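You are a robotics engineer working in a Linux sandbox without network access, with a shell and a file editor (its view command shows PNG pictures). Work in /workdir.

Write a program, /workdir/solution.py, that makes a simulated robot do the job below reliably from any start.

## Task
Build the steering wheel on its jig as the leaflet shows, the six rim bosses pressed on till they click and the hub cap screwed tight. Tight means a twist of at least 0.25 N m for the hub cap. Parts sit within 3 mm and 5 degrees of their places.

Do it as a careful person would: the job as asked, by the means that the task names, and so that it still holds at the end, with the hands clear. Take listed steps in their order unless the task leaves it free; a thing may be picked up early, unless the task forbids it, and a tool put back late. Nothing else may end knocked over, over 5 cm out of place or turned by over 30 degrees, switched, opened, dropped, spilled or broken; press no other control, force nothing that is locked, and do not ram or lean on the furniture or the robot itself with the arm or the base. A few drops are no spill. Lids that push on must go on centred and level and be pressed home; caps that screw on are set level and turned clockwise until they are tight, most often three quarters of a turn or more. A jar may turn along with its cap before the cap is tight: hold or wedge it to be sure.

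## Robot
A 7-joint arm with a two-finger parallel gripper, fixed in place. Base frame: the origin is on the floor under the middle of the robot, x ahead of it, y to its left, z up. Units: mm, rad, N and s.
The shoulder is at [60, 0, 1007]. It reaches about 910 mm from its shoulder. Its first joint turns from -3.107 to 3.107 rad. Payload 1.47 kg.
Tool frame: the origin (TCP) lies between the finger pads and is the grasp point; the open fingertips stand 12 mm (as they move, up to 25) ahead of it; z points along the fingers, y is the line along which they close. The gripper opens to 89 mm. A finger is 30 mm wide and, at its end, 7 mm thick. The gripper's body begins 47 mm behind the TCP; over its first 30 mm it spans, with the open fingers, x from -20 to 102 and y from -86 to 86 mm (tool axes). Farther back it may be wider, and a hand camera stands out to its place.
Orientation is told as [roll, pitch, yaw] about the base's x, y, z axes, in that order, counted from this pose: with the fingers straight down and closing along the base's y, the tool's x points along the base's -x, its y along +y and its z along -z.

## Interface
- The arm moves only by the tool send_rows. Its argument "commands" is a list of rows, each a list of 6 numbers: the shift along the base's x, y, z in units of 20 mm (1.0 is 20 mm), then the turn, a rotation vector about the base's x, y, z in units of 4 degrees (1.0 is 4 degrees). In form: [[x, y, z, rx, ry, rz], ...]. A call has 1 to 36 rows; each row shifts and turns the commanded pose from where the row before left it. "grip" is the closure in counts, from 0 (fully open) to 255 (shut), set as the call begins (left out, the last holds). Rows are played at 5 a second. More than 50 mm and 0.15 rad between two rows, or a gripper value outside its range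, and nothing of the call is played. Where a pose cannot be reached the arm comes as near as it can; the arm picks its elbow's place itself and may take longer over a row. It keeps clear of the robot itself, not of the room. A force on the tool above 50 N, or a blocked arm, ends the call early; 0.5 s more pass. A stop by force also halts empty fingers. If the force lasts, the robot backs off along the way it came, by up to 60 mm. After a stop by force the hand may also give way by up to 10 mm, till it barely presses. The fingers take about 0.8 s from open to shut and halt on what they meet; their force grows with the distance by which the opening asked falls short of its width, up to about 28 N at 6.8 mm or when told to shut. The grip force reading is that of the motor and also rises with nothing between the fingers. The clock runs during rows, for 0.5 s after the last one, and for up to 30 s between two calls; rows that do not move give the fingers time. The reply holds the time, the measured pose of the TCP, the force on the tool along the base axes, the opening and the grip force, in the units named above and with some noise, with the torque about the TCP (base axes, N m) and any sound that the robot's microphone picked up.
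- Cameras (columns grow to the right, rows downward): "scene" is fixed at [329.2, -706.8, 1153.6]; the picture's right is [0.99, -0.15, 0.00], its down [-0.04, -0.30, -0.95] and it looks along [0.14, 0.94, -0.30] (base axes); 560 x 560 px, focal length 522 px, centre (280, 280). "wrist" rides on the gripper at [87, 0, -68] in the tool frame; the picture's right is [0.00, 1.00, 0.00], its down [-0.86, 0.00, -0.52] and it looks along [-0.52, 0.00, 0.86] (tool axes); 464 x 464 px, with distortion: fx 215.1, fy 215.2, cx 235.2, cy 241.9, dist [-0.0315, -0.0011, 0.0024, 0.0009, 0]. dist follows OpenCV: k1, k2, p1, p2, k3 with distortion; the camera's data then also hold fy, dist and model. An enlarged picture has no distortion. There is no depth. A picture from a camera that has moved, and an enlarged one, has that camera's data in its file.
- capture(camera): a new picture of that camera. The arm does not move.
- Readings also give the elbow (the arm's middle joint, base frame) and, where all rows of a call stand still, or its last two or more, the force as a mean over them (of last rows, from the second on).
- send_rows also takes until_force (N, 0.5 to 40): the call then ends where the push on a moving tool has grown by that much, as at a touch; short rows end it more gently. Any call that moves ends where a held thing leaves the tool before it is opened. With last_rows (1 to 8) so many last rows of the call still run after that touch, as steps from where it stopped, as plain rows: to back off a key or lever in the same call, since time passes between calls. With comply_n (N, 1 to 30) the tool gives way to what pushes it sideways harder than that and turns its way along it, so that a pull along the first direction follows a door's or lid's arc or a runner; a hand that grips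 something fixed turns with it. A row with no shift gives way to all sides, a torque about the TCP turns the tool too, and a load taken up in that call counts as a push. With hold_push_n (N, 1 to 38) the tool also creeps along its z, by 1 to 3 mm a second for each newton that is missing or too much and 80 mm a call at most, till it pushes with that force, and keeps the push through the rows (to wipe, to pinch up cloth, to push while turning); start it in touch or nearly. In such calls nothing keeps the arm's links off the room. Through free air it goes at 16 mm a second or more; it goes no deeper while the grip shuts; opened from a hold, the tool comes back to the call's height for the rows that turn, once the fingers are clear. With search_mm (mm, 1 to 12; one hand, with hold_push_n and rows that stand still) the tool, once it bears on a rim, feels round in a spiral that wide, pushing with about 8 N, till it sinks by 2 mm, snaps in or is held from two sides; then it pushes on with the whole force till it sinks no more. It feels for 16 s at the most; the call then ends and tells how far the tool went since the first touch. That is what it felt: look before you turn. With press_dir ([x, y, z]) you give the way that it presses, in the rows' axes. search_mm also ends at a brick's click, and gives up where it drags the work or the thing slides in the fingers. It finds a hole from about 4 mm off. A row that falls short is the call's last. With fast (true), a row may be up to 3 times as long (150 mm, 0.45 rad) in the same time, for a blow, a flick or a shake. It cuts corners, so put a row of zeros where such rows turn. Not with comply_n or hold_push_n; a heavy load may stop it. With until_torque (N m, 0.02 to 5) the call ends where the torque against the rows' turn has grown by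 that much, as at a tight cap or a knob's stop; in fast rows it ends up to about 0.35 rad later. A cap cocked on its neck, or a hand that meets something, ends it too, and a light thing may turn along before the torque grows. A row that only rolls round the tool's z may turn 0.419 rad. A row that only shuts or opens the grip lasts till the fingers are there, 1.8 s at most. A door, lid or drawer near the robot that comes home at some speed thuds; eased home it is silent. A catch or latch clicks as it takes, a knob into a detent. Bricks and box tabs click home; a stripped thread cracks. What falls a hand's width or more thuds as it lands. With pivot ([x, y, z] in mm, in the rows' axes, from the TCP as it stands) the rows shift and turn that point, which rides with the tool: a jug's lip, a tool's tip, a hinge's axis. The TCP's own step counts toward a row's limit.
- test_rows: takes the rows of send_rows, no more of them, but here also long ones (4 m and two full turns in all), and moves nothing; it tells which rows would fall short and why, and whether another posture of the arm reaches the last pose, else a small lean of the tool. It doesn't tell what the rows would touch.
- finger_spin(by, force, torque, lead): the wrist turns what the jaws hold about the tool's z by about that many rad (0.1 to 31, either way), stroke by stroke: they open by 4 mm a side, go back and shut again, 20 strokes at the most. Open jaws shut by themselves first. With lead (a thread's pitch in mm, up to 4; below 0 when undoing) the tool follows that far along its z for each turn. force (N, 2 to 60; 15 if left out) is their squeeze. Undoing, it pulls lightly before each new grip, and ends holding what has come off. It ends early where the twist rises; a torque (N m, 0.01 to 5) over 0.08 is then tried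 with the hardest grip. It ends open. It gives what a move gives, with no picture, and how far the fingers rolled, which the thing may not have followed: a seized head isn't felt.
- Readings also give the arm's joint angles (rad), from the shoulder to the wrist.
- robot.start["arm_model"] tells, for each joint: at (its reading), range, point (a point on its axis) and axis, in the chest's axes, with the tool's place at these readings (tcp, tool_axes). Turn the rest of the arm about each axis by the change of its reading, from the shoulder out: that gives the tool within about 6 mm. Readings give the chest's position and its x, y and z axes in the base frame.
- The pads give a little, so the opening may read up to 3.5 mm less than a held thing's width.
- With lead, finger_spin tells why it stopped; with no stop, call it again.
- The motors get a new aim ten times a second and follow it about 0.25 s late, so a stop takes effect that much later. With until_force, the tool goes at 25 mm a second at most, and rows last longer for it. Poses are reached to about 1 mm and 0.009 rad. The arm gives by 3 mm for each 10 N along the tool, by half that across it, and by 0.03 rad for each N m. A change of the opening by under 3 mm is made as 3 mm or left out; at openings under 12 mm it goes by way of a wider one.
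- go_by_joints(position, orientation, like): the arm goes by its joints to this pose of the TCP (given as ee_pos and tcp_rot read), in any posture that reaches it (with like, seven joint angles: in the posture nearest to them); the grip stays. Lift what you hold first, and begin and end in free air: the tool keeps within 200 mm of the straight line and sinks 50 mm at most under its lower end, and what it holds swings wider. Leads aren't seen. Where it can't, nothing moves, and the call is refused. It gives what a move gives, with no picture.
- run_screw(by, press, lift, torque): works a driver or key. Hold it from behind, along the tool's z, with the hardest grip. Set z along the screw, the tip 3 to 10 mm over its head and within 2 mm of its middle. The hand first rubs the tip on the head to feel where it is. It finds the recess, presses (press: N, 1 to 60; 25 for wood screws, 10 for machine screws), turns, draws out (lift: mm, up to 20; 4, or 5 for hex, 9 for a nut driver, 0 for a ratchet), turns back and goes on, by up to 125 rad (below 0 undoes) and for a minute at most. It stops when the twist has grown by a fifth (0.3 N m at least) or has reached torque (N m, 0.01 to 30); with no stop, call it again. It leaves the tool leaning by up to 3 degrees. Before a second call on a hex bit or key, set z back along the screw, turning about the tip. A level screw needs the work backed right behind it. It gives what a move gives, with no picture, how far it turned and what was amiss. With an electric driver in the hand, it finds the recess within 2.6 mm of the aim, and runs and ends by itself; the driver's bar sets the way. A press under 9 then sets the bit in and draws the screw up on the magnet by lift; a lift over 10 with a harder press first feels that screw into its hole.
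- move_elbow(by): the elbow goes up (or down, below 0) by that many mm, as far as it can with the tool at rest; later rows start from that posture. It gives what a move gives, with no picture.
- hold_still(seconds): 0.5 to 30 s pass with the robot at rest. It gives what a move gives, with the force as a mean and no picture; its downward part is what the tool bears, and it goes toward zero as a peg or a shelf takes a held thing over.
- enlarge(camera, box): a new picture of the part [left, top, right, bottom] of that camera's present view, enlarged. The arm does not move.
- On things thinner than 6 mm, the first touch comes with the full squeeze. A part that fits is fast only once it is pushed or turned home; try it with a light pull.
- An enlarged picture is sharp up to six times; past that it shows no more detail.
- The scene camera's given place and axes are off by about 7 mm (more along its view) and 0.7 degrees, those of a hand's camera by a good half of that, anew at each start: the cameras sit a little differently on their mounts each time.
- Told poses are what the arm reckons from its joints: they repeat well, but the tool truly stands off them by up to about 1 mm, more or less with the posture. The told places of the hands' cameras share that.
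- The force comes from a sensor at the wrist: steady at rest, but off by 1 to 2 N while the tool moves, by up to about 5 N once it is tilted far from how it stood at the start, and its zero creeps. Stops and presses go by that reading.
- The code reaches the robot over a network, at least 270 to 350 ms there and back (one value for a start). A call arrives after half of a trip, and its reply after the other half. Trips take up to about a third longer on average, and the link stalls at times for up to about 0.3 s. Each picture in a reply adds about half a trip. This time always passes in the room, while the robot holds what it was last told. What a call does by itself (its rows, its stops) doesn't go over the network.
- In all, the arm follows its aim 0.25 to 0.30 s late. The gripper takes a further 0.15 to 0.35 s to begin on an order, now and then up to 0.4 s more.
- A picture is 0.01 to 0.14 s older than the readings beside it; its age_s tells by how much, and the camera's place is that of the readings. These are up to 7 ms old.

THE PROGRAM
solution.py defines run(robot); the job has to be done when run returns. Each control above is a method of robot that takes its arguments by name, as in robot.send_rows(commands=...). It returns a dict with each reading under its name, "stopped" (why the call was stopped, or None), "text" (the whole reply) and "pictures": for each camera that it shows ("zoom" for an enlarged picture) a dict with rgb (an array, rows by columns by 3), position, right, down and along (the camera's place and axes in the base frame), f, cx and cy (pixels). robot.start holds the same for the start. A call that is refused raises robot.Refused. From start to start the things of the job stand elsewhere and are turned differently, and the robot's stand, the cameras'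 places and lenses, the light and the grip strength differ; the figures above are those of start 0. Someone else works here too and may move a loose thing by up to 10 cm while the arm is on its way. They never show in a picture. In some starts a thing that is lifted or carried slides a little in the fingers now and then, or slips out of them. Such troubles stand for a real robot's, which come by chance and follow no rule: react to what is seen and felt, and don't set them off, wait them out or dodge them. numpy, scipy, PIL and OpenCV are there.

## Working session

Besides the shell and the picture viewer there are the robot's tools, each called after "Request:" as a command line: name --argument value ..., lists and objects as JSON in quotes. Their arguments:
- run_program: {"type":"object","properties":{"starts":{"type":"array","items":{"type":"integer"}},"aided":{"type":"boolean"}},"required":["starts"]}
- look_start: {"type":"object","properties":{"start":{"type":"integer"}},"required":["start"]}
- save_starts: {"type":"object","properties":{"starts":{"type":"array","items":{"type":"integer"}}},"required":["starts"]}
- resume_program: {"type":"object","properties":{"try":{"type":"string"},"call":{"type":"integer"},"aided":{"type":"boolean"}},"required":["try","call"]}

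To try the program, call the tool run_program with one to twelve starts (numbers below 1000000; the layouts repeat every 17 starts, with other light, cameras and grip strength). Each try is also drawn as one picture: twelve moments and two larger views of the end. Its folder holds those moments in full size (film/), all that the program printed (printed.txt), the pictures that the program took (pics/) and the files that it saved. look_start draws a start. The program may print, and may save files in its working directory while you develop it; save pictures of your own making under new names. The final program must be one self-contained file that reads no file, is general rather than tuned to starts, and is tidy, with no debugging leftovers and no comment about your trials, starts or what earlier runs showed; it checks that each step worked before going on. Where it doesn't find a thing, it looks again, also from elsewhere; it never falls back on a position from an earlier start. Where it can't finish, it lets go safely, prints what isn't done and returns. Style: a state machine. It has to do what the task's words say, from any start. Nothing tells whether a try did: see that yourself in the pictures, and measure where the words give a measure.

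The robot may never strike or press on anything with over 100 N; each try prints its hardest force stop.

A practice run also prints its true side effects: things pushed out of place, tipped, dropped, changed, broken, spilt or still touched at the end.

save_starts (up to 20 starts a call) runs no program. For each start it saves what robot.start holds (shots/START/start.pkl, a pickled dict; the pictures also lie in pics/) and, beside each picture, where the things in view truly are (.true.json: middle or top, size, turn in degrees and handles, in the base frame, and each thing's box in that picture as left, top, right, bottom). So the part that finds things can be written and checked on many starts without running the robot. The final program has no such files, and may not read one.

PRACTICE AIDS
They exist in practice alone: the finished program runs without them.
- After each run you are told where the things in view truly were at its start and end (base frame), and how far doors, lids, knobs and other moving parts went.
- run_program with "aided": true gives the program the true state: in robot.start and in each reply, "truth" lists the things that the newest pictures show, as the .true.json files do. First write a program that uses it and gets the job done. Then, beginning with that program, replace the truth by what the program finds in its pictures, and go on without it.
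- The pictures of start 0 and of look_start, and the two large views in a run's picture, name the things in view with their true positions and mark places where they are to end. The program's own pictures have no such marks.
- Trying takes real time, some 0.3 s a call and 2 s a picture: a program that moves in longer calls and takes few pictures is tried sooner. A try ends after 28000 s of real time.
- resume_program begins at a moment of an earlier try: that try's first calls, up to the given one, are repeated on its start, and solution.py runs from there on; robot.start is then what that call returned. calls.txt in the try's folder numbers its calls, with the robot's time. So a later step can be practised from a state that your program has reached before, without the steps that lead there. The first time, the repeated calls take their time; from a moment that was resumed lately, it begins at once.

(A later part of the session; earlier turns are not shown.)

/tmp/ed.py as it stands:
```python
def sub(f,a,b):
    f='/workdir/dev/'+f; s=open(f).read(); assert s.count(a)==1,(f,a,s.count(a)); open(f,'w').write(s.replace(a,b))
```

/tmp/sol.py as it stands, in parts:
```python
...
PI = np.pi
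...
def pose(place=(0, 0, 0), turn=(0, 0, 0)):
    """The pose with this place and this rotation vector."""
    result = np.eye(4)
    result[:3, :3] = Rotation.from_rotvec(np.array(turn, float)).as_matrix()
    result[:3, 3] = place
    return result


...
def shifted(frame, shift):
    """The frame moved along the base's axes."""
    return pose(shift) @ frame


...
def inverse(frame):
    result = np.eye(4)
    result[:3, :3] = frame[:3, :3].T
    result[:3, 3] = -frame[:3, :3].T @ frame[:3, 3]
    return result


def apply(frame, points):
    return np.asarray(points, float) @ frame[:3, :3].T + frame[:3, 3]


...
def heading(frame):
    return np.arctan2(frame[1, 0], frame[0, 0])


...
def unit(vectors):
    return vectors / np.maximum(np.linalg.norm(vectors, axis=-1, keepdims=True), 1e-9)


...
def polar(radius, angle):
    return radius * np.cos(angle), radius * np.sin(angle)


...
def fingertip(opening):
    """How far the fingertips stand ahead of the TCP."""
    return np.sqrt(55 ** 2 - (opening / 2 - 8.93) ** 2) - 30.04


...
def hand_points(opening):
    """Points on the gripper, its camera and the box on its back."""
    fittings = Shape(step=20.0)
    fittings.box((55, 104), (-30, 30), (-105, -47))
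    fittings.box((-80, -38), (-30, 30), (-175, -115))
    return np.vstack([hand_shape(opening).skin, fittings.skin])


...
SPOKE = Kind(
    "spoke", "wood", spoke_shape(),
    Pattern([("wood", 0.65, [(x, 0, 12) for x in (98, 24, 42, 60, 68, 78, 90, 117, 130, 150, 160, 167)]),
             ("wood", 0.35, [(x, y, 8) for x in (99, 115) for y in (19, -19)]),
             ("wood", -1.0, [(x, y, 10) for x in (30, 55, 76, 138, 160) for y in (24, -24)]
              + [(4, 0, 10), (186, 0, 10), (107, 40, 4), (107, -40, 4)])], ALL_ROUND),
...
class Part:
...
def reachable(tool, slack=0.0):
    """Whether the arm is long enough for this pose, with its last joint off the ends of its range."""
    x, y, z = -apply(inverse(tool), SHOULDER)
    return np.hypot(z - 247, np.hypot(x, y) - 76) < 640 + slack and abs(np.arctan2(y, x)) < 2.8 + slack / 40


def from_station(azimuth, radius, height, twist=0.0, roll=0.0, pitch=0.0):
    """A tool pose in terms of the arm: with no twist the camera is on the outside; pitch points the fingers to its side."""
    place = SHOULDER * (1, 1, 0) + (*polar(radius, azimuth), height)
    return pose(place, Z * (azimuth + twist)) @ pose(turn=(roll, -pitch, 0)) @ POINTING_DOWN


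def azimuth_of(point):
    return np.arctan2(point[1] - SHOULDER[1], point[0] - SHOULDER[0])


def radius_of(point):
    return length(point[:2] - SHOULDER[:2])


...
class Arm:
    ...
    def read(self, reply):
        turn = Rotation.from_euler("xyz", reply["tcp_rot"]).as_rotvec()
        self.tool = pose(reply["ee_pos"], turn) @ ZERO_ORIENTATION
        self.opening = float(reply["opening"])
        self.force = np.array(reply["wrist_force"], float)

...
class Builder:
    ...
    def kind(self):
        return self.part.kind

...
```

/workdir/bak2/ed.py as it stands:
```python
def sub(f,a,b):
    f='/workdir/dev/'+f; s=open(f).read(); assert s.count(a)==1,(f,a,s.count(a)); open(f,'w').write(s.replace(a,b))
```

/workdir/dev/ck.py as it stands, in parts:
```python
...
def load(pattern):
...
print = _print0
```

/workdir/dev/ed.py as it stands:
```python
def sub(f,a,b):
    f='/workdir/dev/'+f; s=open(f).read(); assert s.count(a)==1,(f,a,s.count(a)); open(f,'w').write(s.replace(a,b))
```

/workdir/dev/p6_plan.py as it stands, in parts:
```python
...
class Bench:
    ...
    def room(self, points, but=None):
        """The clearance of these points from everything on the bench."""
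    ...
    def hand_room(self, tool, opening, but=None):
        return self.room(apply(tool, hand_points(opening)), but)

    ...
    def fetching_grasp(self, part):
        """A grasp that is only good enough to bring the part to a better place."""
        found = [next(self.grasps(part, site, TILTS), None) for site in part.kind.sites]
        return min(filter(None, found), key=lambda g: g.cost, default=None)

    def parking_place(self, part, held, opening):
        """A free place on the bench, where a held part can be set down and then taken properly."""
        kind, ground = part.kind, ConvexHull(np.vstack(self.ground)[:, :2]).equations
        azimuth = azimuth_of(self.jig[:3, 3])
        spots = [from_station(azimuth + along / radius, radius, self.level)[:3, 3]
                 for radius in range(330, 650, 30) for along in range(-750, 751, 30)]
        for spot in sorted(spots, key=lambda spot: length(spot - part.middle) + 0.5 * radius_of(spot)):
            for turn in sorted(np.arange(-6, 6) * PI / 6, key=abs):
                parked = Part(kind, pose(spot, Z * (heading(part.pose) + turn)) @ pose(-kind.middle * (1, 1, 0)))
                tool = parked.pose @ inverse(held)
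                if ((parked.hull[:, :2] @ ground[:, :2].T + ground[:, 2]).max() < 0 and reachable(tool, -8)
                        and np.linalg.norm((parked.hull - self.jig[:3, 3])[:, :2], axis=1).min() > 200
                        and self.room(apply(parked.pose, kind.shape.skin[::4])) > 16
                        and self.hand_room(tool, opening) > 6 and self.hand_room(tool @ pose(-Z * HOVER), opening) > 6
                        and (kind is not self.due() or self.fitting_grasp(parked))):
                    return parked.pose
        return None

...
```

```bash
cd /workdir/dev; cat p7_machine.py
```

```text
# ---------------------------------------------------------------- the state machine

class State(Enum):
    FIND_JIG = auto()
    CALIBRATE = auto()
    SURVEY = auto()
    SEEK = auto()
    CHOOSE = auto()
    LOOK = auto()
    GRIP = auto()
    CARRY = auto()
    PARK = auto()
    INSERT = auto()
    TIGHTEN = auto()
    CHECK = auto()
    PRESS = auto()
    INSPECT = auto()
    RECOVER = auto()
    GIVE_UP = auto()
    DONE = auto()


PINCH = Z * 17.0        # where the pads hold a part, in the tool frame
SLIDES = [pose((x, 0, z)) @ turned_about(PINCH, Y * turn)
          for turn in (0, 0.15, -0.15, 0.35, -0.35) for x, z in ((0, 0), (0, 6), (6, 0), (-6, 0))][1:]
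STATIONS = ([(turn, 450, 310, 0.4) for turn in (0, 0.45, 0.9, -0.45, -0.9)]     # turn from the jig, radius, height, pitch
            + [(turn, 350, 260, 0.0) for turn in (-1.3, -0.8, 0, 0.8, 1.3)]
            + [(turn, 520, 260, 0.65) for turn in (0.9, 0.5, -0.5, -0.9)])
MOST_SETBACKS = 60


class Builder:
    def __init__(self, robot):
        self.arm, self.bench = Arm(robot), Bench()
        self.calibrated = False
        self.part = self.grasp = self.held = self.seat = None   # the part in work; 'held' is its pose in the tool frame
        self.fetching = False                                   # it is only being brought to a better place
        self.stations, self.suspects, self.examined = [], [], []
        self.thorough_surveys = 0                               # since a part was last found
        self.failed = None
        self.setbacks = self.retries = self.misses = 0          # in all, with this grip, and since a part last went home
        self.remarks = []

    def run(self, state=State.FIND_JIG):
        while state is not State.DONE:
            try:
                state = getattr(self, state.name.lower())()
            except Setback as setback:
                print(f"{state.name}: {setback}")
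                if state is State.GIVE_UP:
                    break
                self.setbacks += 1
                self.failed, state = state, State.RECOVER if self.setbacks <= MOST_SETBACKS else State.GIVE_UP
        self.report()

    def report(self):
        for kind in KINDS:
            missing = len(self.bench.free_seats(kind))
            print(f"{kind.name}: " + (f"NOT DONE, {missing} of {len(kind.seats)} not fitted" if missing else "done"))
        for remark in self.remarks:
            print(remark)

    # ---- helpers

    @property
    def kind(self):
        return self.part.kind

    @property
    def held_part(self):
        return Part(self.kind, self.arm.tool @ self.held)

    @property
    def holding(self):
        return self.held is not None and self.arm.opening > 0.5 * self.grasp.width

    def travel(self, tool, opening=None):
        points = hand_points(round(max(self.arm.opening, opening or 0)))
        if self.held is not None:
            points = np.vstack([points, apply(self.held, self.kind.shape.hull)])
        self.arm.move(*self.bench.route(self.arm.aim, tool, points), opening=opening)

    def viewpoints(self, place, distance, turns, least_pitch):
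        """Tool poses from which the camera looks at this place from several sides, as far as the arm reaches them."""
        for turn in turns:
            tools = [from_station(azimuth_of(place), radius_of(place), place[2], turn, pitch=pitch)
                     @ pose(-apply(self.arm.mount, Z * distance)) for pitch in np.arange(least_pitch, 1.2, 0.2)]
            yield from islice((tool for tool in tools if reachable(tool) and self.bench.hand_room(tool, FULLY_OPEN) > 10), 1)

    def begin_survey(self, trouble=None):
        """Lists the places to look from. After trouble the survey starts there, and is thorough."""
        bench = self.bench
        self.stations = [from_station(azimuth_of(bench.jig[:3, 3]) + turn, radius, bench.level + height, pitch=pitch)
                         for turn, radius, height, pitch in STATIONS]
        self.examined = []
        if trouble is not None:
            self.thorough_surveys += 1
            self.stations.sort(key=lambda tool: length(tool[:3, 3] - trouble))
            self.stations[:0] = self.viewpoints(trouble * (1, 1, 0) + Z * bench.level, 330, (0.0, 0.8, -0.8), 0.3)
        return State.SURVEY

    def refit(self, view, part):
        """The part as the view shows it, shifted and turned on its level, and the support for that."""
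        frame, support = locate([view], part.kind, [part.pose], pose(part.middle), LYING, self.bench.covers(but=part))
        if part.kind is BOSS:
            frame = frame @ yawed(azimuth_of(frame[:3, 3]) - heading(frame))
        return Part(part.kind, frame), support

    def scan(self, view):
        """Notes the parts that lie flat on the bench and aren't known yet; each is proved in an enlarged picture."""
        bench = self.bench
        found = [(score, Part(kind, frame)) for kind in KINDS if bench.unaccounted(kind)
                 for score, frame in kind.pattern.spot(view, bench.level, 0.65)]
        found = [part for _, part in sorted(found, key=lambda pair: -pair[0]) if bench.could_lie(part, view)]
        while found:
            rivals = [part for part in found if length(part.middle - found[0].middle) < 0.6 * found[0].kind.size]
            close = self.arm.look(padded(np.vstack([part.hull for part in rivals[:4]]), 10))
            best, support = None, 0.0
            for part in rivals[:4]:
                if support < GOOD_FIT:
                    best, support = max((best, support), self.refit(close, part), key=lambda pair: pair[1])
            if support > (GOOD_FIT if self.thorough_surveys else FAIR_FIT + 0.05):
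                bench.loose.append(best)
                bench.ground.append(best.hull)
            found = [part for part in found if part not in rivals and bench.could_lie(part, view)]

    def jig_as_seen(self, view, place, covers=()):
        """The jig's pose as this view shows it near that place."""
        bench = self.bench
        jig, support = refine([view], bench.wheel, bench.jig, pose(place), IN_PLACE, FINE[1:], covers)
        return jig if support > 0.35 else bench.jig

    def sits(self, view, seat, proud=0.0):
        """Whether the view shows a part on this seat."""
        bench, kind = self.bench, seat.kind
        expected = bench.on_seat(seat)
        jig = self.jig_as_seen(view, expected.middle, [(kind.shape, expected.pose, 0.0)] * (seat not in bench.filled))
        expected.pose = shifted(jig @ seat.pose, Z * proud)
        others = [(other.kind.shape, jig @ other.pose, 0.0) for other in bench.filled if other is not seat]
        frame, support = locate([view], kind, [expected.pose], pose(expected.middle), LYING, [(JIG, jig, 0.0), *others])
        return support > FAIR_FIT and expected.apart(frame) < 2.5

    def sense_hold(self, view=None):
        """Measures anew how the part lies in the hand, and tells whether it was seen there."""
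        if not self.holding:
            raise Setback(f"the {self.kind.name} has slipped out of the hand")
        view = view or self.arm.look(padded(self.held_part.hull, 10))
        holds = [self.held, self.grasp.squared(self.held)] + [slide @ self.held for slide in SLIDES]
        frame, support = locate([view], self.kind, [view.tool @ held for held in holds], view.tool @ pose(PINCH), IN_HAND)
        if support > FAIR_FIT:
            self.held = inverse(view.tool) @ frame
        return support > FAIR_FIT

    def lower(self, target, force):
        """Lowers the held part by feel, also past touches that it slides off; gives how far it stays short."""
        arm = self.arm
        for _ in range(4):
            before = arm.tool[2, 3]
            touched = arm.feel(shifted(target, -Z * 3), force, pace=1.5)["stopped"]
            gap = arm.tool[2, 3] - target[2, 3]
            if not touched or gap < 1 or before - arm.tool[2, 3] < 0.7:
                break
        return gap

    def let_go(self):
        self.arm.grip(self.grasp.width + 14)
        self.part, self.held = self.held_part, None
        self.arm.move(self.arm.aim @ pose(-Z * 12), self.arm.aim @ pose(-Z * HOVER))

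    def note_fitted(self):
        """Takes the seat as filled; a finished step of the leaflet is looked over."""
        self.bench.set_filled(self.bench.filled + [self.seat])
        self.misses = 0
        return State.CHOOSE if self.bench.free_seats(self.seat.kind) else State.INSPECT

    # ---- states

    def find_jig(self):
        """Finds the jig in the fixed camera's picture, or else by looking round, and then from above."""
        arm, bench = self.arm, self.bench
        scene = View(arm.call("capture", camera="scene")["pictures"]["scene"])
        rough = [frame for _, frame in JIG_PATTERN.spot(scene, BENCH_GUESS)[:1]]
        azimuths = [azimuth_of(frame[:3, 3]) for frame in rough]
        for azimuth in azimuths + [azimuth_of(arm.tool[:3, 3]) + turn for turn in (0, 0.6, -0.6, 1.2, -1.2)]:
            arm.swing_to(from_station(azimuth, 400, BENCH_GUESS + 300, pitch=0.3))
            found = JIG_PATTERN.spot(arm.look(), BENCH_GUESS, 0.7)
            if found:
                bench.jig = found[0][1]
                for _, leaflet in LEAFLET_PATTERN.spot(scene, BENCH_GUESS)[:len(rough)]:
                    bench.leaflet = shifted(leaflet, (bench.jig - rough[0])[:3, 3])
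                return State.CALIBRATE
        print("The jig is not to be seen.")
        return State.GIVE_UP

    def calibrate(self):
        """Fits the jig and the camera's true place to views from all sides; a light touch gives the height."""
        arm, bench = self.arm, self.bench
        views = []
        for twist in (2.4, 1.2, 0.0, -1.2, -2.4):
            self.travel(pointing_down(bench.jig[:3, 3] + Z * 140, twist) @ pose(X * 15), FULLY_OPEN)
            views.append(arm.look(apply(bench.jig, JIG.hull)))

        def adjust(height_spread, reaches):
            jig, correction = bench.jig, arm.correction
            sights = [Sight(view, JIG, lambda x, told=view.told: inverse(told @ correction @ pose(x[4:7], x[7:]))
                            @ jig @ pose(x[:3], Z * x[3]), [view.hand]) for view in views]
            x = fit(sights, (15, 15, height_spread, 0.1, 6, 6, 6, 0.012, 0.012, 0.012), reaches)
            bench.jig, arm.correction = jig @ pose(x[:3], Z * x[3]), correction @ pose(x[4:7], x[7:])
            for view in views:
                view.camera = view.told @ arm.correction
            return min(sight.support(x) for sight in sights)

        adjust(10, (14, 10, 7, 5, 3))
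        if adjust(10, FINE) < POOR_FIT:
            raise Setback("the jig doesn't match its pictures")
        spot = min(apply(bench.jig, ring(100, PLATE_TOP, 6, SIXTH / 2)), key=radius_of)
        touch = pointing_down(spot + Z * fingertip(0), 0.0)
        self.travel(shifted(touch, Z * 60), 0)
        arm.move(shifted(touch, Z * 25))
        if not arm.feel(shifted(touch, -Z * 25), 5, pace=2.5)["stopped"]:
            raise Setback("the jig's plate wasn't felt")
        bench.jig = shifted(bench.jig, Z * (arm.tool[2, 3] - touch[2, 3]))
        adjust(1e-3, COARSE)
        if adjust(1e-3, FINE) < FAIR_FIT:
            raise Setback("the jig's height doesn't match its pictures")
        bench.ground.append(apply(bench.jig, JIG.hull))
        self.travel(from_station(azimuth_of(bench.jig[:3, 3]), 420, bench.level + 300, pitch=0.85), FULLY_OPEN)
        for _, leaflet in LEAFLET_PATTERN.spot(arm.look(), bench.level, 0.6)[:1]:
            bench.leaflet = leaflet
        self.calibrated = True
        return self.begin_survey()

    def survey(self):
        """Looks over the bench from one place after another, till all parts are accounted for."""
        bench = self.bench
        if self.stations and any(map(bench.unaccounted, KINDS)):
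            self.travel(self.stations.pop(0), FULLY_OPEN)
            view = self.arm.look()
            self.scan(view)
            self.suspects = [(kind, place) for kind in KINDS if self.thorough_surveys and bench.unaccounted(kind)
                             for place in bench.suspects(view, kind)]
            return State.SEEK if self.suspects else State.SURVEY
        if bench.due() is None or any(part.kind is bench.due() for part in bench.loose):
            self.thorough_surveys = 0
            return State.CHOOSE
        if self.thorough_surveys < 2:
            return self.begin_survey(bench.jig[:3, 3])
        print(f"No further {bench.due().name} is to be found.")
        return State.GIVE_UP

    def seek(self):
        """Looks from several sides at a place where a missing part may lie in any pose."""
        bench = self.bench
        if not self.suspects:
            return State.SURVEY
        kind, place = self.suspects.pop(0)
        if (not bench.unaccounted(kind) or any(length(part.middle - place) < 0.6 * part.kind.size for part in bench.loose)
                or any(other is kind and length(spot - place) < 15 for other, spot in self.examined)):
            return State.SEEK
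        self.examined.append((kind, place))
        views = []
        for tool in self.viewpoints(place, 120 + kind.size, (-2.0, 0.0, 2.0), 0.0):
            self.travel(tool, FULLY_OPEN)
            views.append(self.arm.look(padded(place[None], 1.3 * kind.size + 25)))
        if len(views) < 2:
            return State.SEEK
        part, support = bench.find_anyhow(views, kind, place)
        if support < FAIR_FIT:
            return State.SEEK
        self.part, self.seat = part, bench.seat_under(part)
        if self.seat and kind is not CAP:
            self.thorough_surveys = 0
            return State.PRESS if kind is BOSS else self.note_fitted()
        bench.loose.append(part)
        return State.SEEK

    def choose(self):
        """Picks the next part and its grasp: one that can be fitted at once, or else one to be brought nearer."""
        bench, kind = self.bench, self.bench.due()
        if kind is None:
            return State.DONE
        parts = [part for part in bench.loose if part.kind is kind]
        if not parts:
            return self.begin_survey(bench.jig[:3, 3])
        blocking = [part for part in bench.loose if bench.in_the_way(part)]
        for candidates, self.fetching in (([p for p in blocking if p in parts], False), (blocking, True),
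                                          (parts, False), (parts, True)):
            plan = bench.fetching_grasp if self.fetching else bench.fitting_grasp
            grasp = min(filter(None, map(plan, candidates)), key=lambda grasp: grasp.cost, default=None)
            if grasp:
                self.part, self.grasp, self.retries = grasp.part, grasp, 0
                return State.LOOK
        print(f"No {kind.name} can be gripped.")
        return State.GIVE_UP

    def look(self):
        """Measures the chosen part from close by."""
        bench, grasp, part = self.bench, self.grasp, self.part
        self.travel(grasp.hover, FULLY_OPEN)
        seen, support = self.refit(self.arm.look(padded(part.hull, 10)), part)
        if support < FAIR_FIT:
            raise Setback(f"the {self.kind.name} isn't where it was")
        change = np.linalg.norm(seen.hull - part.hull, axis=1).max()
        grasp.tool = seen.pose @ inverse(part.pose) @ grasp.tool
        part.pose = seen.pose
        fits = change < 8 and reachable(grasp.tool, 2) and bench.hand_room(grasp.tool, grasp.opening, part) > 1.5
        return State.GRIP if fits else State.CHOOSE

    def grip(self):
        """Goes down round the part by feel, if it still lies there, closes and lifts."""
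        arm, grasp, part, name = self.arm, self.grasp, self.part, self.kind.name
        arm.move(grasp.tool @ pose(-Z * 30), opening=grasp.opening, pace=14)
        seen, support = self.refit(arm.look(padded(part.hull, 10)), part)
        if support < POOR_FIT or length(seen.middle - part.middle) > 4:
            raise Setback(f"the {name} has been moved")
        if arm.feel(grasp.tool, 6)["stopped"] and length((arm.tool - grasp.tool)[:3, 3]) > 2.5:
            raise Setback(f"the fingers met something on their way to the {name}")
        held = inverse(arm.tool) @ part.pose
        arm.grip(0)
        if abs(arm.opening - grasp.width) > 4:
            raise Setback(f"the fingers closed to {arm.opening:.0f} mm, which is not on the {name}")
        self.held = held
        self.bench.loose.remove(part)
        self.seat = self.bench.seat_under(part)
        if self.seat and self.kind is CAP:
            return State.TIGHTEN
        arm.move(shifted(arm.aim, Z * 8), shifted(arm.aim, Z * 32), pace=12)
        return State.CARRY

    def carry(self):
        """Checks the hold and takes the part to above its seat."""
        bench = self.bench
        if not self.sense_hold() or self.fetching:
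            return State.PARK
        self.seat = bench.seat_for(self.kind, self.held, self.grasp.width)
        if self.seat is None:
            return State.PARK
        goal = bench.on_seat(self.seat).pose
        self.travel(shifted(goal, Z * (bench.clear_height - goal[2, 3])) @ inverse(self.held))
        return State.INSERT

    def park(self):
        """Sets the held part down on a free place."""
        arm, bench, kind = self.arm, self.bench, self.kind
        place = bench.parking_place(self.held_part, self.held, round(self.grasp.width + 14))
        if place is None:
            raise Setback(f"there is no room to set the {kind.name} down")
        self.travel(shifted(place, Z * 32) @ inverse(self.held))
        self.sense_hold()
        arm.move(shifted(place, Z * 28) @ inverse(self.held))
        self.lower(place @ inverse(self.held), 6)
        self.let_go()
        arm.grip(FULLY_OPEN)
        parked = Part(kind, place)
        parked, support = self.refit(arm.look(padded(parked.hull, 12)), parked)
        if support < FAIR_FIT:
            raise Setback(f"the {kind.name} isn't seen where it was set down")
        bench.loose.append(parked)
        return State.CHOOSE

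    def insert(self):
        """Lines the part up with its seat, as seen in one picture with it, and lowers it by feel."""
        arm, kind, seated = self.arm, self.kind, self.bench.on_seat(self.seat)
        arm.heard = ""
        aside = (*polar(0.8 * (self.misses > 1), 2.4 * self.misses), 0)
        for count in range(4):
            view = arm.look(padded(np.vstack([self.held_part.hull, seated.hull]), max(40 - kind.size / 2, 10)))
            before = self.held_part
            if not self.sense_hold(view):
                raise Setback(f"the {kind.name} isn't seen in the hand")
            if self.held_part.apart(before.pose) > 4:
                raise Setback(f"the {kind.name} has slid in the hand")
            jig = self.jig_as_seen(view, seated.middle, [(kind.shape, self.held_part.pose, 1.5)])
            above = shifted(jig @ self.seat.pose, Z * (kind.entry + 4) + aside)
            if kind.round:
                above = above @ yawed(heading(inverse(above) @ self.held_part.pose))
            miss = self.held_part.apart(above, (1, 1, 0.4))
            target = above @ inverse(self.held)
            arm.move(target, pace=5, until_force=8)
            if count and miss < 1.5:
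                break
        gap = self.lower(shifted(target, -Z * (kind.entry + 4 - kind.proud)), 10)
        if not self.holding or gap > 2.5:
            self.misses += 1
            raise Setback(f"the {kind.name} stays {gap:.1f} mm over its seat")
        if kind is CAP:
            return State.TIGHTEN
        self.let_go()
        return State.CHECK

    def tighten(self):
        """Screws the cap on till the twist stops the wrist."""
        arm = self.arm
        for _ in range(4):
            stopped = arm.call("finger_spin", by=31.0, force=28, torque=0.4, lead=1.75)["stopped"]
            if stopped:
                break
        arm.aim = arm.tool
        self.let_go()
        arm.move(pointing_down(arm.aim[:3, 3], 0.0))
        if "torque" not in str(stopped):
            raise Setback(f"the cap didn't come tight: {stopped}")
        return State.CHECK

    def check(self):
        """Proves in a picture that the part sits on its seat."""
        arm, kind = self.arm, self.kind
        unpressed = kind is BOSS and "snap" not in arm.heard
        arm.grip(FULLY_OPEN)
        if not self.sits(arm.look(padded(self.bench.on_seat(self.seat).hull, 20)), self.seat, kind.proud * unpressed):
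            raise Setback(f"the {kind.name} isn't seen on its seat")
        return State.PRESS if unpressed else self.note_fitted()

    def press(self):
        """Presses the boss home with the closed fingertips."""
        arm, boss = self.arm, self.bench.on_seat(self.seat)
        top = boss.middle * (1, 1, 0) + Z * (boss.hull[:, 2].max() + fingertip(0))
        touch = pointing_down(top, station_of(arm.aim)[3])
        self.travel(shifted(touch, Z * 30), 0)
        arm.heard = ""
        for _ in range(3):
            arm.move(shifted(touch, Z * 10), pace=10)
            arm.feel(shifted(touch, -Z * 4), 4, pace=2)
            arm.push_down(44, lambda: "snap" in arm.heard)
            arm.back_off(Z * 30)
            if "snap" in arm.heard:
                break
        else:
            self.remarks.append(f"NOT SURE: no click was heard from rim boss {self.seat.index + 1}")
        return self.note_fitted()

    def inspect(self):
        """Looks over the parts of a finished step, from further sides where one isn't seen on its seat."""
        bench, kind = self.bench, self.seat.kind
        doubtful = [seat for seat in bench.filled if seat.kind is kind]
        for tool in self.viewpoints(bench.jig[:3, 3] + Z * 30, 280, (0.0, 1.5, -1.5), 0.1):
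            if doubtful:
                self.travel(tool, FULLY_OPEN)
                doubtful = [seat for seat in doubtful if not self.sits(self.arm.look(padded(bench.on_seat(seat).hull, 25)), seat)]
        if doubtful:
            self.part = bench.on_seat(doubtful[0])
            bench.set_filled([seat for seat in bench.filled if seat not in doubtful])
            raise Setback(f"a {kind.name} is no longer seen on its seat")
        return State.CHOOSE

    def recover(self):
        """Lifts clear, then tries again with a part that is still held, or looks anew where things went wrong."""
        arm, bench = self.arm, self.bench
        if not self.calibrated:
            arm.back_off(Z * 80)
            return State.FIND_JIG
        if self.holding:
            arm.back_off(Z * max(bench.clear_height - self.held_part.hull[:, 2].min(), 5))
            self.retries += 1
            return State.CARRY if self.retries < 3 else State.PARK if self.retries < 6 else State.GIVE_UP
        if self.held is not None:
            self.part, self.held = self.held_part, None
        arm.grip(max(arm.opening + 10, self.grasp.opening if self.grasp else 0))
        arm.back_off(-arm.tool[:3, 2] * 40)
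        if self.failed in (State.SURVEY, State.SEEK):
            return self.failed
        if self.part is None:
            return State.CHOOSE
        bench.forget_near(self.part.middle)
        return self.begin_survey(self.part.middle)

    def give_up(self):
        """Sets down what is held and takes the hand away."""
        arm = self.arm
        if self.holding:
            arm.feel(shifted(arm.aim, Z * (self.bench.level - self.held_part.hull[:, 2].min() - 5)), 5)
        arm.grip(arm.opening + 14)
        arm.back_off(-arm.tool[:3, 2] * 80)
        return State.DONE


def run(robot):
    Builder(robot).run()
```

```bash
cd /workdir/dev; cat p9_debug.py; cat ck.py build.sh resume.sh dry.py; ls; ls ../runs | tail -30
```

```text
# ================================================================ DEVELOPMENT HOOKS
import sys as _sys, time as _time, pickle as _pickle, traceback as _tb
np.set_printoptions(suppress=True, precision=2, linewidth=200)
_N = {"call": 0, "fit": 0, "t0": _time.time(), "clock": 0, "state": ""}
_call0, _refine0, _fit0 = Arm.call, refine, fit
_LAST = {}
_print0 = print


def print(*a, **k):
    s = " ".join(map(str, a))
    with open("log.txt", "a") as f:
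        f.write(s + "\n")
    if not s.startswith(("   ", "==")):
        _print0(f"{_N['call']} " + s.replace("; the commanded pose is now the measured one", "").replace("a move fell short: ", "")[:130])


def _call(self, name, **k):
    r = _call0(self, name, **k)
    _N["call"] += 1
    _N["clock"] = r.get("clock", _N["clock"])
    if name not in ("enlarge", "capture"):
        opts = {a: b for a, b in k.items() if a not in ("commands", "like", "orientation", "position")}
        extra = [l for l in r["text"].split("\n") if not l.startswith(("chest", "elbow", "joint", "clock", "ee_pos", "tcp_rot", "wrist_force", "moment", "opening", "finger_force", "mean force"))]
        print(f"   #{_N['call']} t{_N['clock']:.0f} {name[:5]} {len(k.get('commands', []))} {opts} p{np.array(r['ee_pos'])} F{np.array(r['wrist_force'])} Mz{r['moment'][2]} op{r['opening']} q7 {r['joint angles'][6]} {' | '.join(extra)[:400].replace('the force on the tool changed by as much as was asked; the commanded pose now lies on the row', 'TOUCH').replace("'s line, as far along as the tool got", "")}")
    return r


def _fit(sights, spread, reaches, start=None):
    x = _fit0(sights, spread, reaches, start)
    _LAST["s"], _LAST["x"] = sights, x
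    if len(x) > 6:
        print("   calib", np.round(x, 4).tolist(), [round(s.support(x), 2) for s in sights])
    return x


def _draw(name, f, sup, x, sights, note=""):
    _N["fit"] += 1
    print(f"   fit{_N['fit']} {name} sup {sup:.2f} n{len(sights[0].points)} {note} at{f[:3, 3]} h{np.degrees(heading(f)):.0f} up{f[2, 2]:.3f}")
    ims = []
    for s in sights:
        im = np.clip((s.view.rgb / 255.0) ** 0.75 * 255, 0, 255).astype(np.uint8)
        if len(s.points):
            px, m = s.place(x)[0], abs(s.misses(x))
            for p, t, e, sc in zip(px, s.trust, m, s.scale):
                cv2.circle(im, tuple(np.round(p * 16).astype(int).tolist()), 12, (0, 255, 0) if t > 0 and e < max(0.6, 1 / sc) else (255, 0, 255), -1, cv2.LINE_AA, 4)
        cv2.putText(im, f"{_N['fit']} {_N['state']} {sup:.2f}", (4, 16), 0, 0.55, (255, 255, 0), 2)
        ims.append(im)
    cv2.imwrite(f"fit{_N['fit']:04d}.jpg", np.hstack(ims)[..., ::-1])


def _refine(views, shape, frame, about, spread, reaches, covers):
    f, sup = _refine0(views, shape, frame, about, spread, reaches, covers)
    x = _LAST["x"]
    if any(k.shape is shape for k in KINDS):
        _LAST.setdefault("tries", []).append((f, sup, x, _LAST["s"]))
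    else:
        _draw("wheel", f, sup, x, _LAST["s"], f"d{x[:3]} r{np.degrees(x[3:])}")
    return f, sup


_locate0 = locate


def locate(views, kind, guesses, about, spread, covers=()):
    _LAST["tries"] = []
    f, sup = _locate0(views, kind, guesses, about, spread, covers)
    i = next(i for i, t in enumerate(_LAST["tries"]) if t[0] is f)
    d = inverse(about) @ f @ inverse(guesses[0]) @ about
    _draw(kind.name.split()[-1], f, sup, *_LAST["tries"][i][2:], f"try{i}/{len(_LAST['tries'])} d{d[:3, 3]} r{np.degrees(turn_between(np.eye(4), d))}")
    return f, sup


_move0 = Arm.move


def _move(self, *a, **k):
    _move0(self, *a, **k)


Arm.call, refine, fit, Arm.move = _call, _refine, _fit, _move


class _P(_pickle.Pickler):
    def persistent_id(self, o):
        if isinstance(o, Kind):
            return ("kind", KINDS.index(o))
        if o is _LAST.get("robot"):
            return ("robot", 0)
        if isinstance(o, type) and o.__name__ in ("Part", "Grasp", "Seat", "Bench", "Arm", "View", "Shape", "Site"):
            return ("class", o.__name__)
        if isinstance(o, State):
            return ("state", o.name)

    def reducer_override(self, o):
        if type(o).__name__ in ("Part", "Grasp", "Seat", "Bench", "Arm", "View", "Shape", "Site"):
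            return object.__new__, (type(o),), o.__dict__
        return NotImplemented


class _U(_pickle.Unpickler):
    def persistent_load(self, p):
        return {"kind": lambda: KINDS[p[1]], "robot": lambda: _LAST["robot"], "class": lambda: globals()[p[1]], "state": lambda: State[p[1]]}[p[0]]()


def _save(self, name):
    import gzip
    _LAST["robot"] = self.arm.robot
    lens = self.arm.lens
    lens.rgb, lens.smooth = np.zeros_like(lens.rgb), None
    lens.__dict__.pop("classes", None)
    with gzip.open(f"ck{_N['call']:04d}_{name}.pk", "wb", 1) as f:
        _P(f).dump((self.__dict__, _N["call"], _N["fit"]))


def _resume(robot, path):
    import gzip
    _LAST["robot"] = robot
    b = Builder.__new__(Builder)
    try:
        b.__init__(type("R", (), {"start": _pickle.load(open("/workdir/shots/0/start.pkl", "rb"))}))
    except Exception:
        _tb.print_exc(file=_sys.stdout)
    d, _N["call"], _N["fit"] = _U(gzip.open(path)).load()
    for key in ("arm", "bench"):
        for a, v in getattr(b, key).__dict__.items():
            d[key].__dict__.setdefault(a, v)
    b.__dict__.update(d)
    return b, State[path.split("_")[-1][:-3].upper()]


def _wrap_state(name):
    inner = getattr(Builder, name)

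    def outer(self):
        _N["state"] = name
        g = self.grasp
        info = ""
        if name == "look":
            info = f"{g.part.kind.name} at {g.part.middle} r{radius_of(g.part.middle):.0f} fetch {self.fetching} lean {np.degrees(lean(g.tool)):.0f} twist {station_of(g.tool)[3]:.2f} open {g.opening} site {apply(inverse(g.part.pose) @ g.tool, Z * fingertip(g.site.width))}"
        if name == "insert":
            info = f"seat {self.seat.index} twist {station_of(self.arm.tool)[3]:.2f}"
        if name in ("choose", "grip", "carry", "insert", "press", "tighten", "park", "recover", "check", "inspect"):
            _save(self, name)
        print(f"== {name} real {_time.time() - _N['t0']:.0f} {info}")
        try:
            return inner(self)
        except Setback:
            raise
        except Exception:
            _tb.print_exc(file=_sys.stdout)
            raise
    setattr(Builder, name, outer)


for _s in State:
    if _s is not State.DONE:
        _wrap_state(_s.name.lower())


_lower0, _find0 = Builder.lower, Bench.find_anyhow


def _lower(self, *a):
    gap = _lower0(self, *a)
    print(f"   gap {gap:.1f}")
    return gap


def _find(self, views, kind, place):
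    import gzip
    for v in views:
        v.__dict__.pop("classes", None)
    sm = [v.smooth for v in views]
    for v in views:
        v.smooth = None
    with gzip.open(f"seek{_N['call']:04d}.pk", "wb", 1) as f:
        _P(f).dump((self, views, kind, place))
    for v, s in zip(views, sm):
        v.smooth = s
    part, support = _find0(self, views, kind, place)
    print(f"SEEK {kind.name} at {place} call {_N['call']} support {support:.2f}", "" if part is None else f"middle {part.middle} up {part.pose[2, 2]:.2f} low {part.hull[:, 2].min() - self.level:.1f} rjig {length((part.middle - self.jig[:3, 3])[:2]):.0f}")
    return part, support


Builder.lower, Bench.find_anyhow = _lower, _find
import sys, glob, os
os.chdir('/tmp')
exec(open('/workdir/solution.py').read())
def load(pattern):
    f = sorted(glob.glob('/workdir/runs/' + pattern))[-1]
    import gzip
    _LAST["robot"] = None
    d = _U(gzip.open(f)).load()
    if not isinstance(d[0], dict):
        for v in d[1]:
            v.smooth = cv2.GaussianBlur(v.rgb.astype(np.float32), (0, 0), 0.9)
        return d
    b = Builder.__new__(Builder); b.__dict__.update(d[0]); return b
print = _print0
#!/bin/bash
# usage: build.sh [final | extra files]
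cd /workdir/dev
cat p0_head.py p1_shape.py p2_models.py p3_view.py p4_kinds.py p5_arm.py p6_plan.py p7_machine.py > /tmp/sol.py
if [ "$1" != final ]; then cat p9_debug.py "$@" >> /tmp/sol.py; fi
python -c "import ast;ast.parse(open('/tmp/sol.py').read())" && cp /tmp/sol.py /workdir/solution.py && wc -l /workdir/solution.py
#!/bin/bash
# usage: resume.sh run_folder call [extra]
f=$(ls /workdir/runs/$1*/ck$(printf %04d $2)_*.pk | tail -1); echo $f
cat > /tmp/x_resume.py <<F


def run(robot):
    b, state = _resume(robot, "$f")
    b.run(state)
F
shift; shift; /workdir/dev/build.sh /tmp/x_resume.py "$@"
import sys,time,json,pickle; sys.path.insert(0,'/workdir/dev')
for f in ('p0_head','p1_shape','p2_models','p3_view','p4_kinds','p5_arm','p6_plan'): exec(open(f'/workdir/dev/{f}.py').read())
np.set_printoptions(suppress=True,precision=2)
def layout(i):
    s=pickle.load(open(f'/workdir/shots/{i}/start.pkl','rb')); B=Bench()
    vs,vw=View(s['pictures']['scene']),View(s['pictures']['wrist'])
    Js=JIG_PATTERN.spot(vs,740)[0][1]; Jw=JIG_PATTERN.spot(vw,740,0.5); B.jig=Jw[0][1] if Jw else shifted(Js,(-12,-12,0))
    Lw=LEAFLET_PATTERN.spot(vw,740); B.leaflet=Lw[0][1] if Lw else shifted(LEAFLET_PATTERN.spot(vs,740)[0][1],1.5*(B.jig-Js)[:3,3])
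    for cam in ('scene','wrist'):
        for t in json.load(open(f'/workdir/shots/{i}/pics/000_{cam}.true.json'))['things']:
            k={'wheel spoke':SPOKE,'rim segment':SEGMENT,'rim boss':BOSS,'hub cap':CAP}.get(t['name'])
            if not k: continue
            yaw=np.radians(t.get('yaw',0))
            if k is BOSS: yaw=azimuth_of(t['centre'])
            P=Part(k,pose((*t['centre'][:2],740),Z*yaw)@pose(-X*{SPOKE:96,SEGMENT:103.7}.get(k,0)))
            if all(length(P.middle-q.middle)>10 for q in B.loose): B.loose.append(P)
    B.ground=[p.hull for p in B.loose]+[apply(B.jig,JIG.hull)]
    return B
SEGOFF=0
if __name__=='__main__':
  for i in map(int,sys.argv[1:]):
    B=layout(i); t0=time.time(); log=[]; here=from_station(azimuth_of(B.jig[:3,3]),450,1000)
    while B.due():
        k=B.due(); parts=[p for p in B.loose if p.kind is k]
        if not parts:
            B.set_filled(B.filled+B.free_seats(k)); continue
        way=[p for p in B.loose if B.in_the_way(p) and p.kind is not k]
        if way: parts=way; k=way[0].kind; log.append('WAY')
        G=[] if way else [g for g in map(B.fitting_grasp,parts) if g]
        if G:
            g=min(G,key=lambda g:g.cost); held=inverse(g.tool)@g.part.pose; B.loose.remove(g.part); seat=B.seat_for(k,held,g.width)
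            end=B.jig@seat.pose@inverse(held)
            n=len(B.route(here,g.hover,hand_points(89)))+len(B.route(g.tool,end,np.vstack([hand_points(30),apply(held,k.shape.hull)])))
            B.set_filled(B.filled+[seat]); here=end; log.append(f'{k.name[4] if k is not SPOKE else "S"}{n}')
        else:
            G=[g for g in map(B.fetching_grasp,parts) if g]
            if not G: log.append(f'NO GRASP {k.name} '+str([round(radius_of(p.middle)) for p in parts])); B.loose=[p for p in B.loose if p.kind is not k]; continue
            g=min(G,key=lambda g:g.cost); held=inverse(g.tool)@g.part.pose; B.loose.remove(g.part)
            P=B.parking_place(g.part,held,g.opening); st=station_of(g.tool)
            c=apply(inverse(held),(0,0,20))
            log.append(f'[{k.name} r{radius_of(g.part.middle):.0f} tilt{np.degrees(lean(g.tool)):.0f} roll{np.degrees(np.arcsin(g.tool[2,1])):.0f} tw{st[3]:.1f} at{c.round()} op{g.opening}'+(' NO PARK]' if P is None else f' ->r{radius_of(Part(k,P).middle):.0f}]'))
            if P is not None:
                B.route(here,g.hover,hand_points(89)); B.route(g.tool,P@inverse(held),np.vstack([hand_points(30),apply(held,k.shape.hull)])); B.loose.append(Part(k,P))
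    print(i,'%.1fs'%(time.time()-t0),' '.join(log))
build.sh
cal0.py
ck.py
data.py
devfit.py
dry.py
ed.py
f1.py
f2.py
f3.py
f4.py
lib0.py
mont.py
o2.py
o3.py
o4.py
ortho.py
p0_head.py
p1_shape.py
p2_models.py
p3_view.py
p4_kinds.py
p5_arm.py
p6_plan.py
p7_machine.py
p9_debug.py
resume.sh
shapes_dev.py
x_few.py
009_start0
010_start0
011_start0
012_start0
013_start0
014_start0
015_start0
016_start1
016_start2
016_start3
016_start4
017_start1
017_start2
017_start3
017_start4
017_start5
017_start6
017_start7
017_start8
018_start2
019_start2
020_start2
021_start10
021_start11
021_start12
021_start13
021_start14
021_start15
021_start16
021_start9
```

```bash
cd /workdir/dev; cat > /tmp/t1.py <<'F'
exec(open('/workdir/dev/ck.py').read())
b = load('021_start10/ck*_choose.pk'); B=b.bench
part=[p for p in B.loose if p.kind is SPOKE][0]
print(part.middle, np.degrees(heading(part.pose)), [(p.kind.name, p.middle, round(radius_of(p.middle))) for p in B.loose])
print('leaflet', B.leaflet[:3,3], np.degrees(heading(B.leaflet)), 'jig', B.jig[:3,3])
for x in (20,33,68,108,155,172): print(x, radius_of(apply(part.pose,(x,0,10))))
site=SPOKE.sites[2]
outward=azimuth_of(apply(part.pose,site.point)); print(np.degrees(outward))
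for tilt in (17,21,25,30,35,40):
  for dw in (-60,-40,-20,0,20,40,60):
    z=np.array([*polar(np.sin(np.radians(tilt)),outward+np.radians(dw)),-np.cos(np.radians(tilt))])
    for angle in site.angles:
        contact, tip, floor = apply(part.pose, site.point), fingertip(site.width), B.level + site.floor
        y = unit(np.cross(z, part.pose[:3, :3] @ ((*polar(1.0, angle + PI / 2), 0))))
        tool = np.eye(4)
        tool[:3, :3] = np.c_[np.cross(y, z), y, z]
        rise, depth = tool[2, 0], site.point[2] - site.tip_height
        from_corner = (contact[2] - floor) / (abs(rise) - z[2]) if abs(rise) > 0.19 else 15.0
        tool[:3, 3] = contact - tool[:3, :3] @ (np.sign(rise) * min(from_corner - 15, 0), 0, tip - depth)
        if not reachable(tool, 3): continue
        skin = apply(inverse(tool) @ part.pose, part.kind.shape.skin)
        between = skin[(abs(skin[:, 0]) < 17) & (skin[:, 2] < tip) & (skin[:, 2] > tip - 45), 1]
        tool = tool @ pose(Y * (between.min() + between.max()) / 2)
        opening=int(np.ptp(between)+8)
        lowest = min(apply(tool, hand_points(gap))[:, 2].min() for gap in (opening, 18))
        least = max(floor - lowest, 0) / -z[2]
        print(tilt,dw,round(angle,1),'roll %.0f rise %.2f ptp %.1f depth %.1f'%(np.degrees(np.arcsin(y[2])),rise,np.ptp(between),depth-least), reachable(tool))
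F
python /tmp/t1.py
```

```text
[604.9  611.48 753.07] 158.02560109066224 [('hub cap', array([605.72, 285.12, 752.92]), 616), ('rim segment', array([323.92, -35.37, 750.07]), 266), ('spoke', array([604.9 , 611.48, 753.07]), 819), ('rim segment', array([576.18, -83.77, 750.07]), 523), ('rim segment', array([ 581.62, -199.45,  750.07]), 558), ('rim boss', array([ 474.19, -138.82,  746.07]), 437), ('rim boss', array([ 512.39, -226.35,  746.07]), 506), ('rim boss', array([559.22,   2.29, 746.07]), 499), ('rim boss', array([671.41,  95.66, 746.07]), 619), ('rim boss', array([ 672.17, -125.96,  746.07]), 625), ('rim segment', array([ 463.71, -359.25,  750.07]), 540), ('rim segment', array([ 761.18, -195.16,  750.07]), 728), ('rim boss', array([ 326.16, -335.71,  746.07]), 428), ('rim segment', array([ 335.69, -221.27,  750.07]), 354)]
leaflet [738.18 213.35 740.07] 4.231640479776339 jig [440.05 149.51 740.07]
20 847.6987703184875
33 842.3765864160674
68 828.8916073906114
108 815.0488982090919
155 801.0335279083134
172 796.5865690197617
52.27378194027816
21 -20 1.6 roll -17 rise 0.20 ptp 18.0 depth 1.7 False
21 -20 -1.6 roll 17 rise -0.20 ptp 18.0 depth 1.7 False
21 0 1.6 roll -20 rise 0.09 ptp 18.1 depth 0.9 True
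21 0 -1.6 roll 20 rise -0.09 ptp 18.1 depth 0.9 True
21 20 1.6 roll -21 rise -0.02 ptp 18.1 depth 1.7 False
21 20 -1.6 roll 21 rise 0.02 ptp 18.1 depth 1.7 False
25 -20 1.6 roll -21 rise 0.23 ptp 18.1 depth 0.3 True
25 -20 -1.6 roll 21 rise -0.23 ptp 18.1 depth 0.3 True
25 0 1.6 roll -24 rise 0.10 ptp 18.2 depth -0.7 True
25 0 -1.6 roll 24 rise -0.10 ptp 18.2 depth -0.7 True
25 20 1.6 roll -25 rise -0.03 ptp 18.2 depth 0.3 True
25 20 -1.6 roll 25 rise 0.03 ptp 18.2 depth 0.3 True
30 -40 1.6 roll -18 rise 0.39 ptp 18.0 depth 0.2 True
30 -40 -1.6 roll 18 rise -0.39 ptp 18.0 depth 0.2 True
30 -20 1.6 roll -25 rise 0.26 ptp 18.2 depth -1.6 True
30 -20 -1.6 roll 25 rise -0.26 ptp 18.2 depth -1.6 True
30 0 1.6 roll -29 rise 0.12 ptp 18.2 depth -2.7 True
30 0 -1.6 roll 29 rise -0.12 ptp 18.2 depth -2.7 True
30 20 1.6 roll -30 rise -0.03 ptp 18.2 depth -1.5 True
30 20 -1.6 roll 30 rise 0.03 ptp 18.2 depth -1.5 True
30 40 1.6 roll -28 rise -0.18 ptp 18.2 depth -3.3 True
30 40 -1.6 roll 28 rise 0.18 ptp 18.2 depth -3.3 True
35 -40 1.6 roll -22 rise 0.44 ptp 18.2 depth -1.6 True
35 -40 -1.6 roll 22 rise -0.44 ptp 18.2 depth -1.6 True
35 -20 1.6 roll -30 rise 0.29 ptp 18.2 depth -3.7 True
35 -20 -1.6 roll 30 rise -0.29 ptp 18.2 depth -3.7 True
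35 0 1.6 roll -34 rise 0.13 ptp 18.1 depth -4.8 True
35 0 -1.6 roll 34 rise -0.13 ptp 18.1 depth -4.8 True
35 20 1.6 roll -35 rise -0.03 ptp 18.0 depth -3.4 True
35 20 -1.6 roll 35 rise 0.03 ptp 18.0 depth -3.4 True
35 40 1.6 roll -33 rise -0.20 ptp 18.1 depth -4.0 True
35 40 -1.6 roll 33 rise 0.20 ptp 18.1 depth -4.0 True
40 -40 1.6 roll -25 rise 0.48 ptp 18.2 depth -3.7 True
40 -40 -1.6 roll 25 rise -0.48 ptp 18.2 depth -3.7 True
40 -20 1.6 roll -34 rise 0.31 ptp 18.1 depth -6.0 True
40 -20 -1.6 roll 34 rise -0.31 ptp 18.1 depth -6.0 True
40 0 1.6 roll -39 rise 0.14 ptp 17.9 depth -6.6 True
40 0 -1.6 roll 39 rise -0.14 ptp 17.9 depth -6.6 True
40 20 1.6 roll -40 rise -0.04 ptp 17.8 depth -5.0 True
40 20 -1.6 roll 40 rise 0.04 ptp 17.8 depth -5.0 True
40 40 1.6 roll -37 rise -0.21 ptp 17.9 depth -5.9 True
40 40 -1.6 roll 37 rise 0.21 ptp 17.9 depth -5.9 True
```

```bash
cd /workdir; ls runs/021_start10 | head -20; ls shots/10/pics; cat runs/021_start10/printed.txt
```

```text
calls.txt
ck0062_choose.pk
ck0064_grip.pk
ck0069_carry.pk
ck0071_insert.pk
ck0078_check.pk
ck0080_choose.pk
ck0082_grip.pk
ck0087_carry.pk
ck0089_insert.pk
ck0096_check.pk
ck0098_choose.pk
ck0100_grip.pk
ck0105_carry.pk
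ck0107_insert.pk
ck0114_check.pk
ck0116_choose.pk
ck0118_grip.pk
ck0123_carry.pk
ck0125_insert.pk
000_scene.json
000_scene.png
000_scene.true.json
000_wrist.json
000_wrist.png
000_wrist.true.json
154 No spoke can be gripped.
156 spoke: NOT DONE, 1 of 6 not fitted
156 rim segment: NOT DONE, 6 of 6 not fitted
156 rim boss: NOT DONE, 6 of 6 not fitted
156 hub cap: NOT DONE, 1 of 1 not fitted
```

```bash
cd /workdir/dev; cat > /tmp/e1.py <<'F'
from ed import sub
sub('p6_plan.py', '''    def parking_place(self, part, held, opening):''', '''    def stroke_for(self, part):
        """A tool pose with the closed fingertips on top of the part, and a shift that drags it to where it can be gripped."""
        skin = apply(part.pose, part.kind.shape.skin)
        point = min((apply(part.pose, site.point) for site in part.kind.sites), key=radius_of)
        point[2] = skin[np.linalg.norm((skin - point)[:, :2], axis=1) < 15, 2].max()
        for turn, distance in product((0, 0.5, -0.5, 1, -1, 1.6, -1.6, 2.3, -2.3, PI), (90, 45)):
            shift = -np.array([*polar(distance, azimuth_of(point) + turn), 0])
            if (min(self.room(skin[::4] + shift * share, part) for share in (0.25, 0.5, 0.75, 1)) < min(self.room(skin[::4], part), 3)
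                    or not self.fetching_grasp(Part(part.kind, shifted(part.pose, shift)), part)):
                continue
            for tilt in np.arange(0, 1.0, 0.1):
                tool = from_station(azimuth_of(point), radius_of(point), point[2], pitch=tilt) @ pose((13 * bool(tilt), 0, -fingertip(0)))
                if all(reachable(step) and self.hand_room(step, 0, part) > 3 for step in (tool, shifted(tool, shift))):
                    return tool, shift
        return None

    def parking_place(self, part, held, opening):''')
F
grep -n "but" p6_plan.py | head -20
```

```text
138:    def covers(self, but=None):
140:        things = [(self.wheel, self.jig, 0.0)] + [(p.kind.shape, p.pose, 0.0) for p in self.loose if p is not but]
150:    def room(self, points, but=None):
154:        things += [(p.kind.shape, p.pose, p.middle, p.kind.size) for p in self.loose if p is not but]
160:    def hand_room(self, tool, opening, but=None):
161:        return self.room(apply(tool, hand_points(opening)), but)
```

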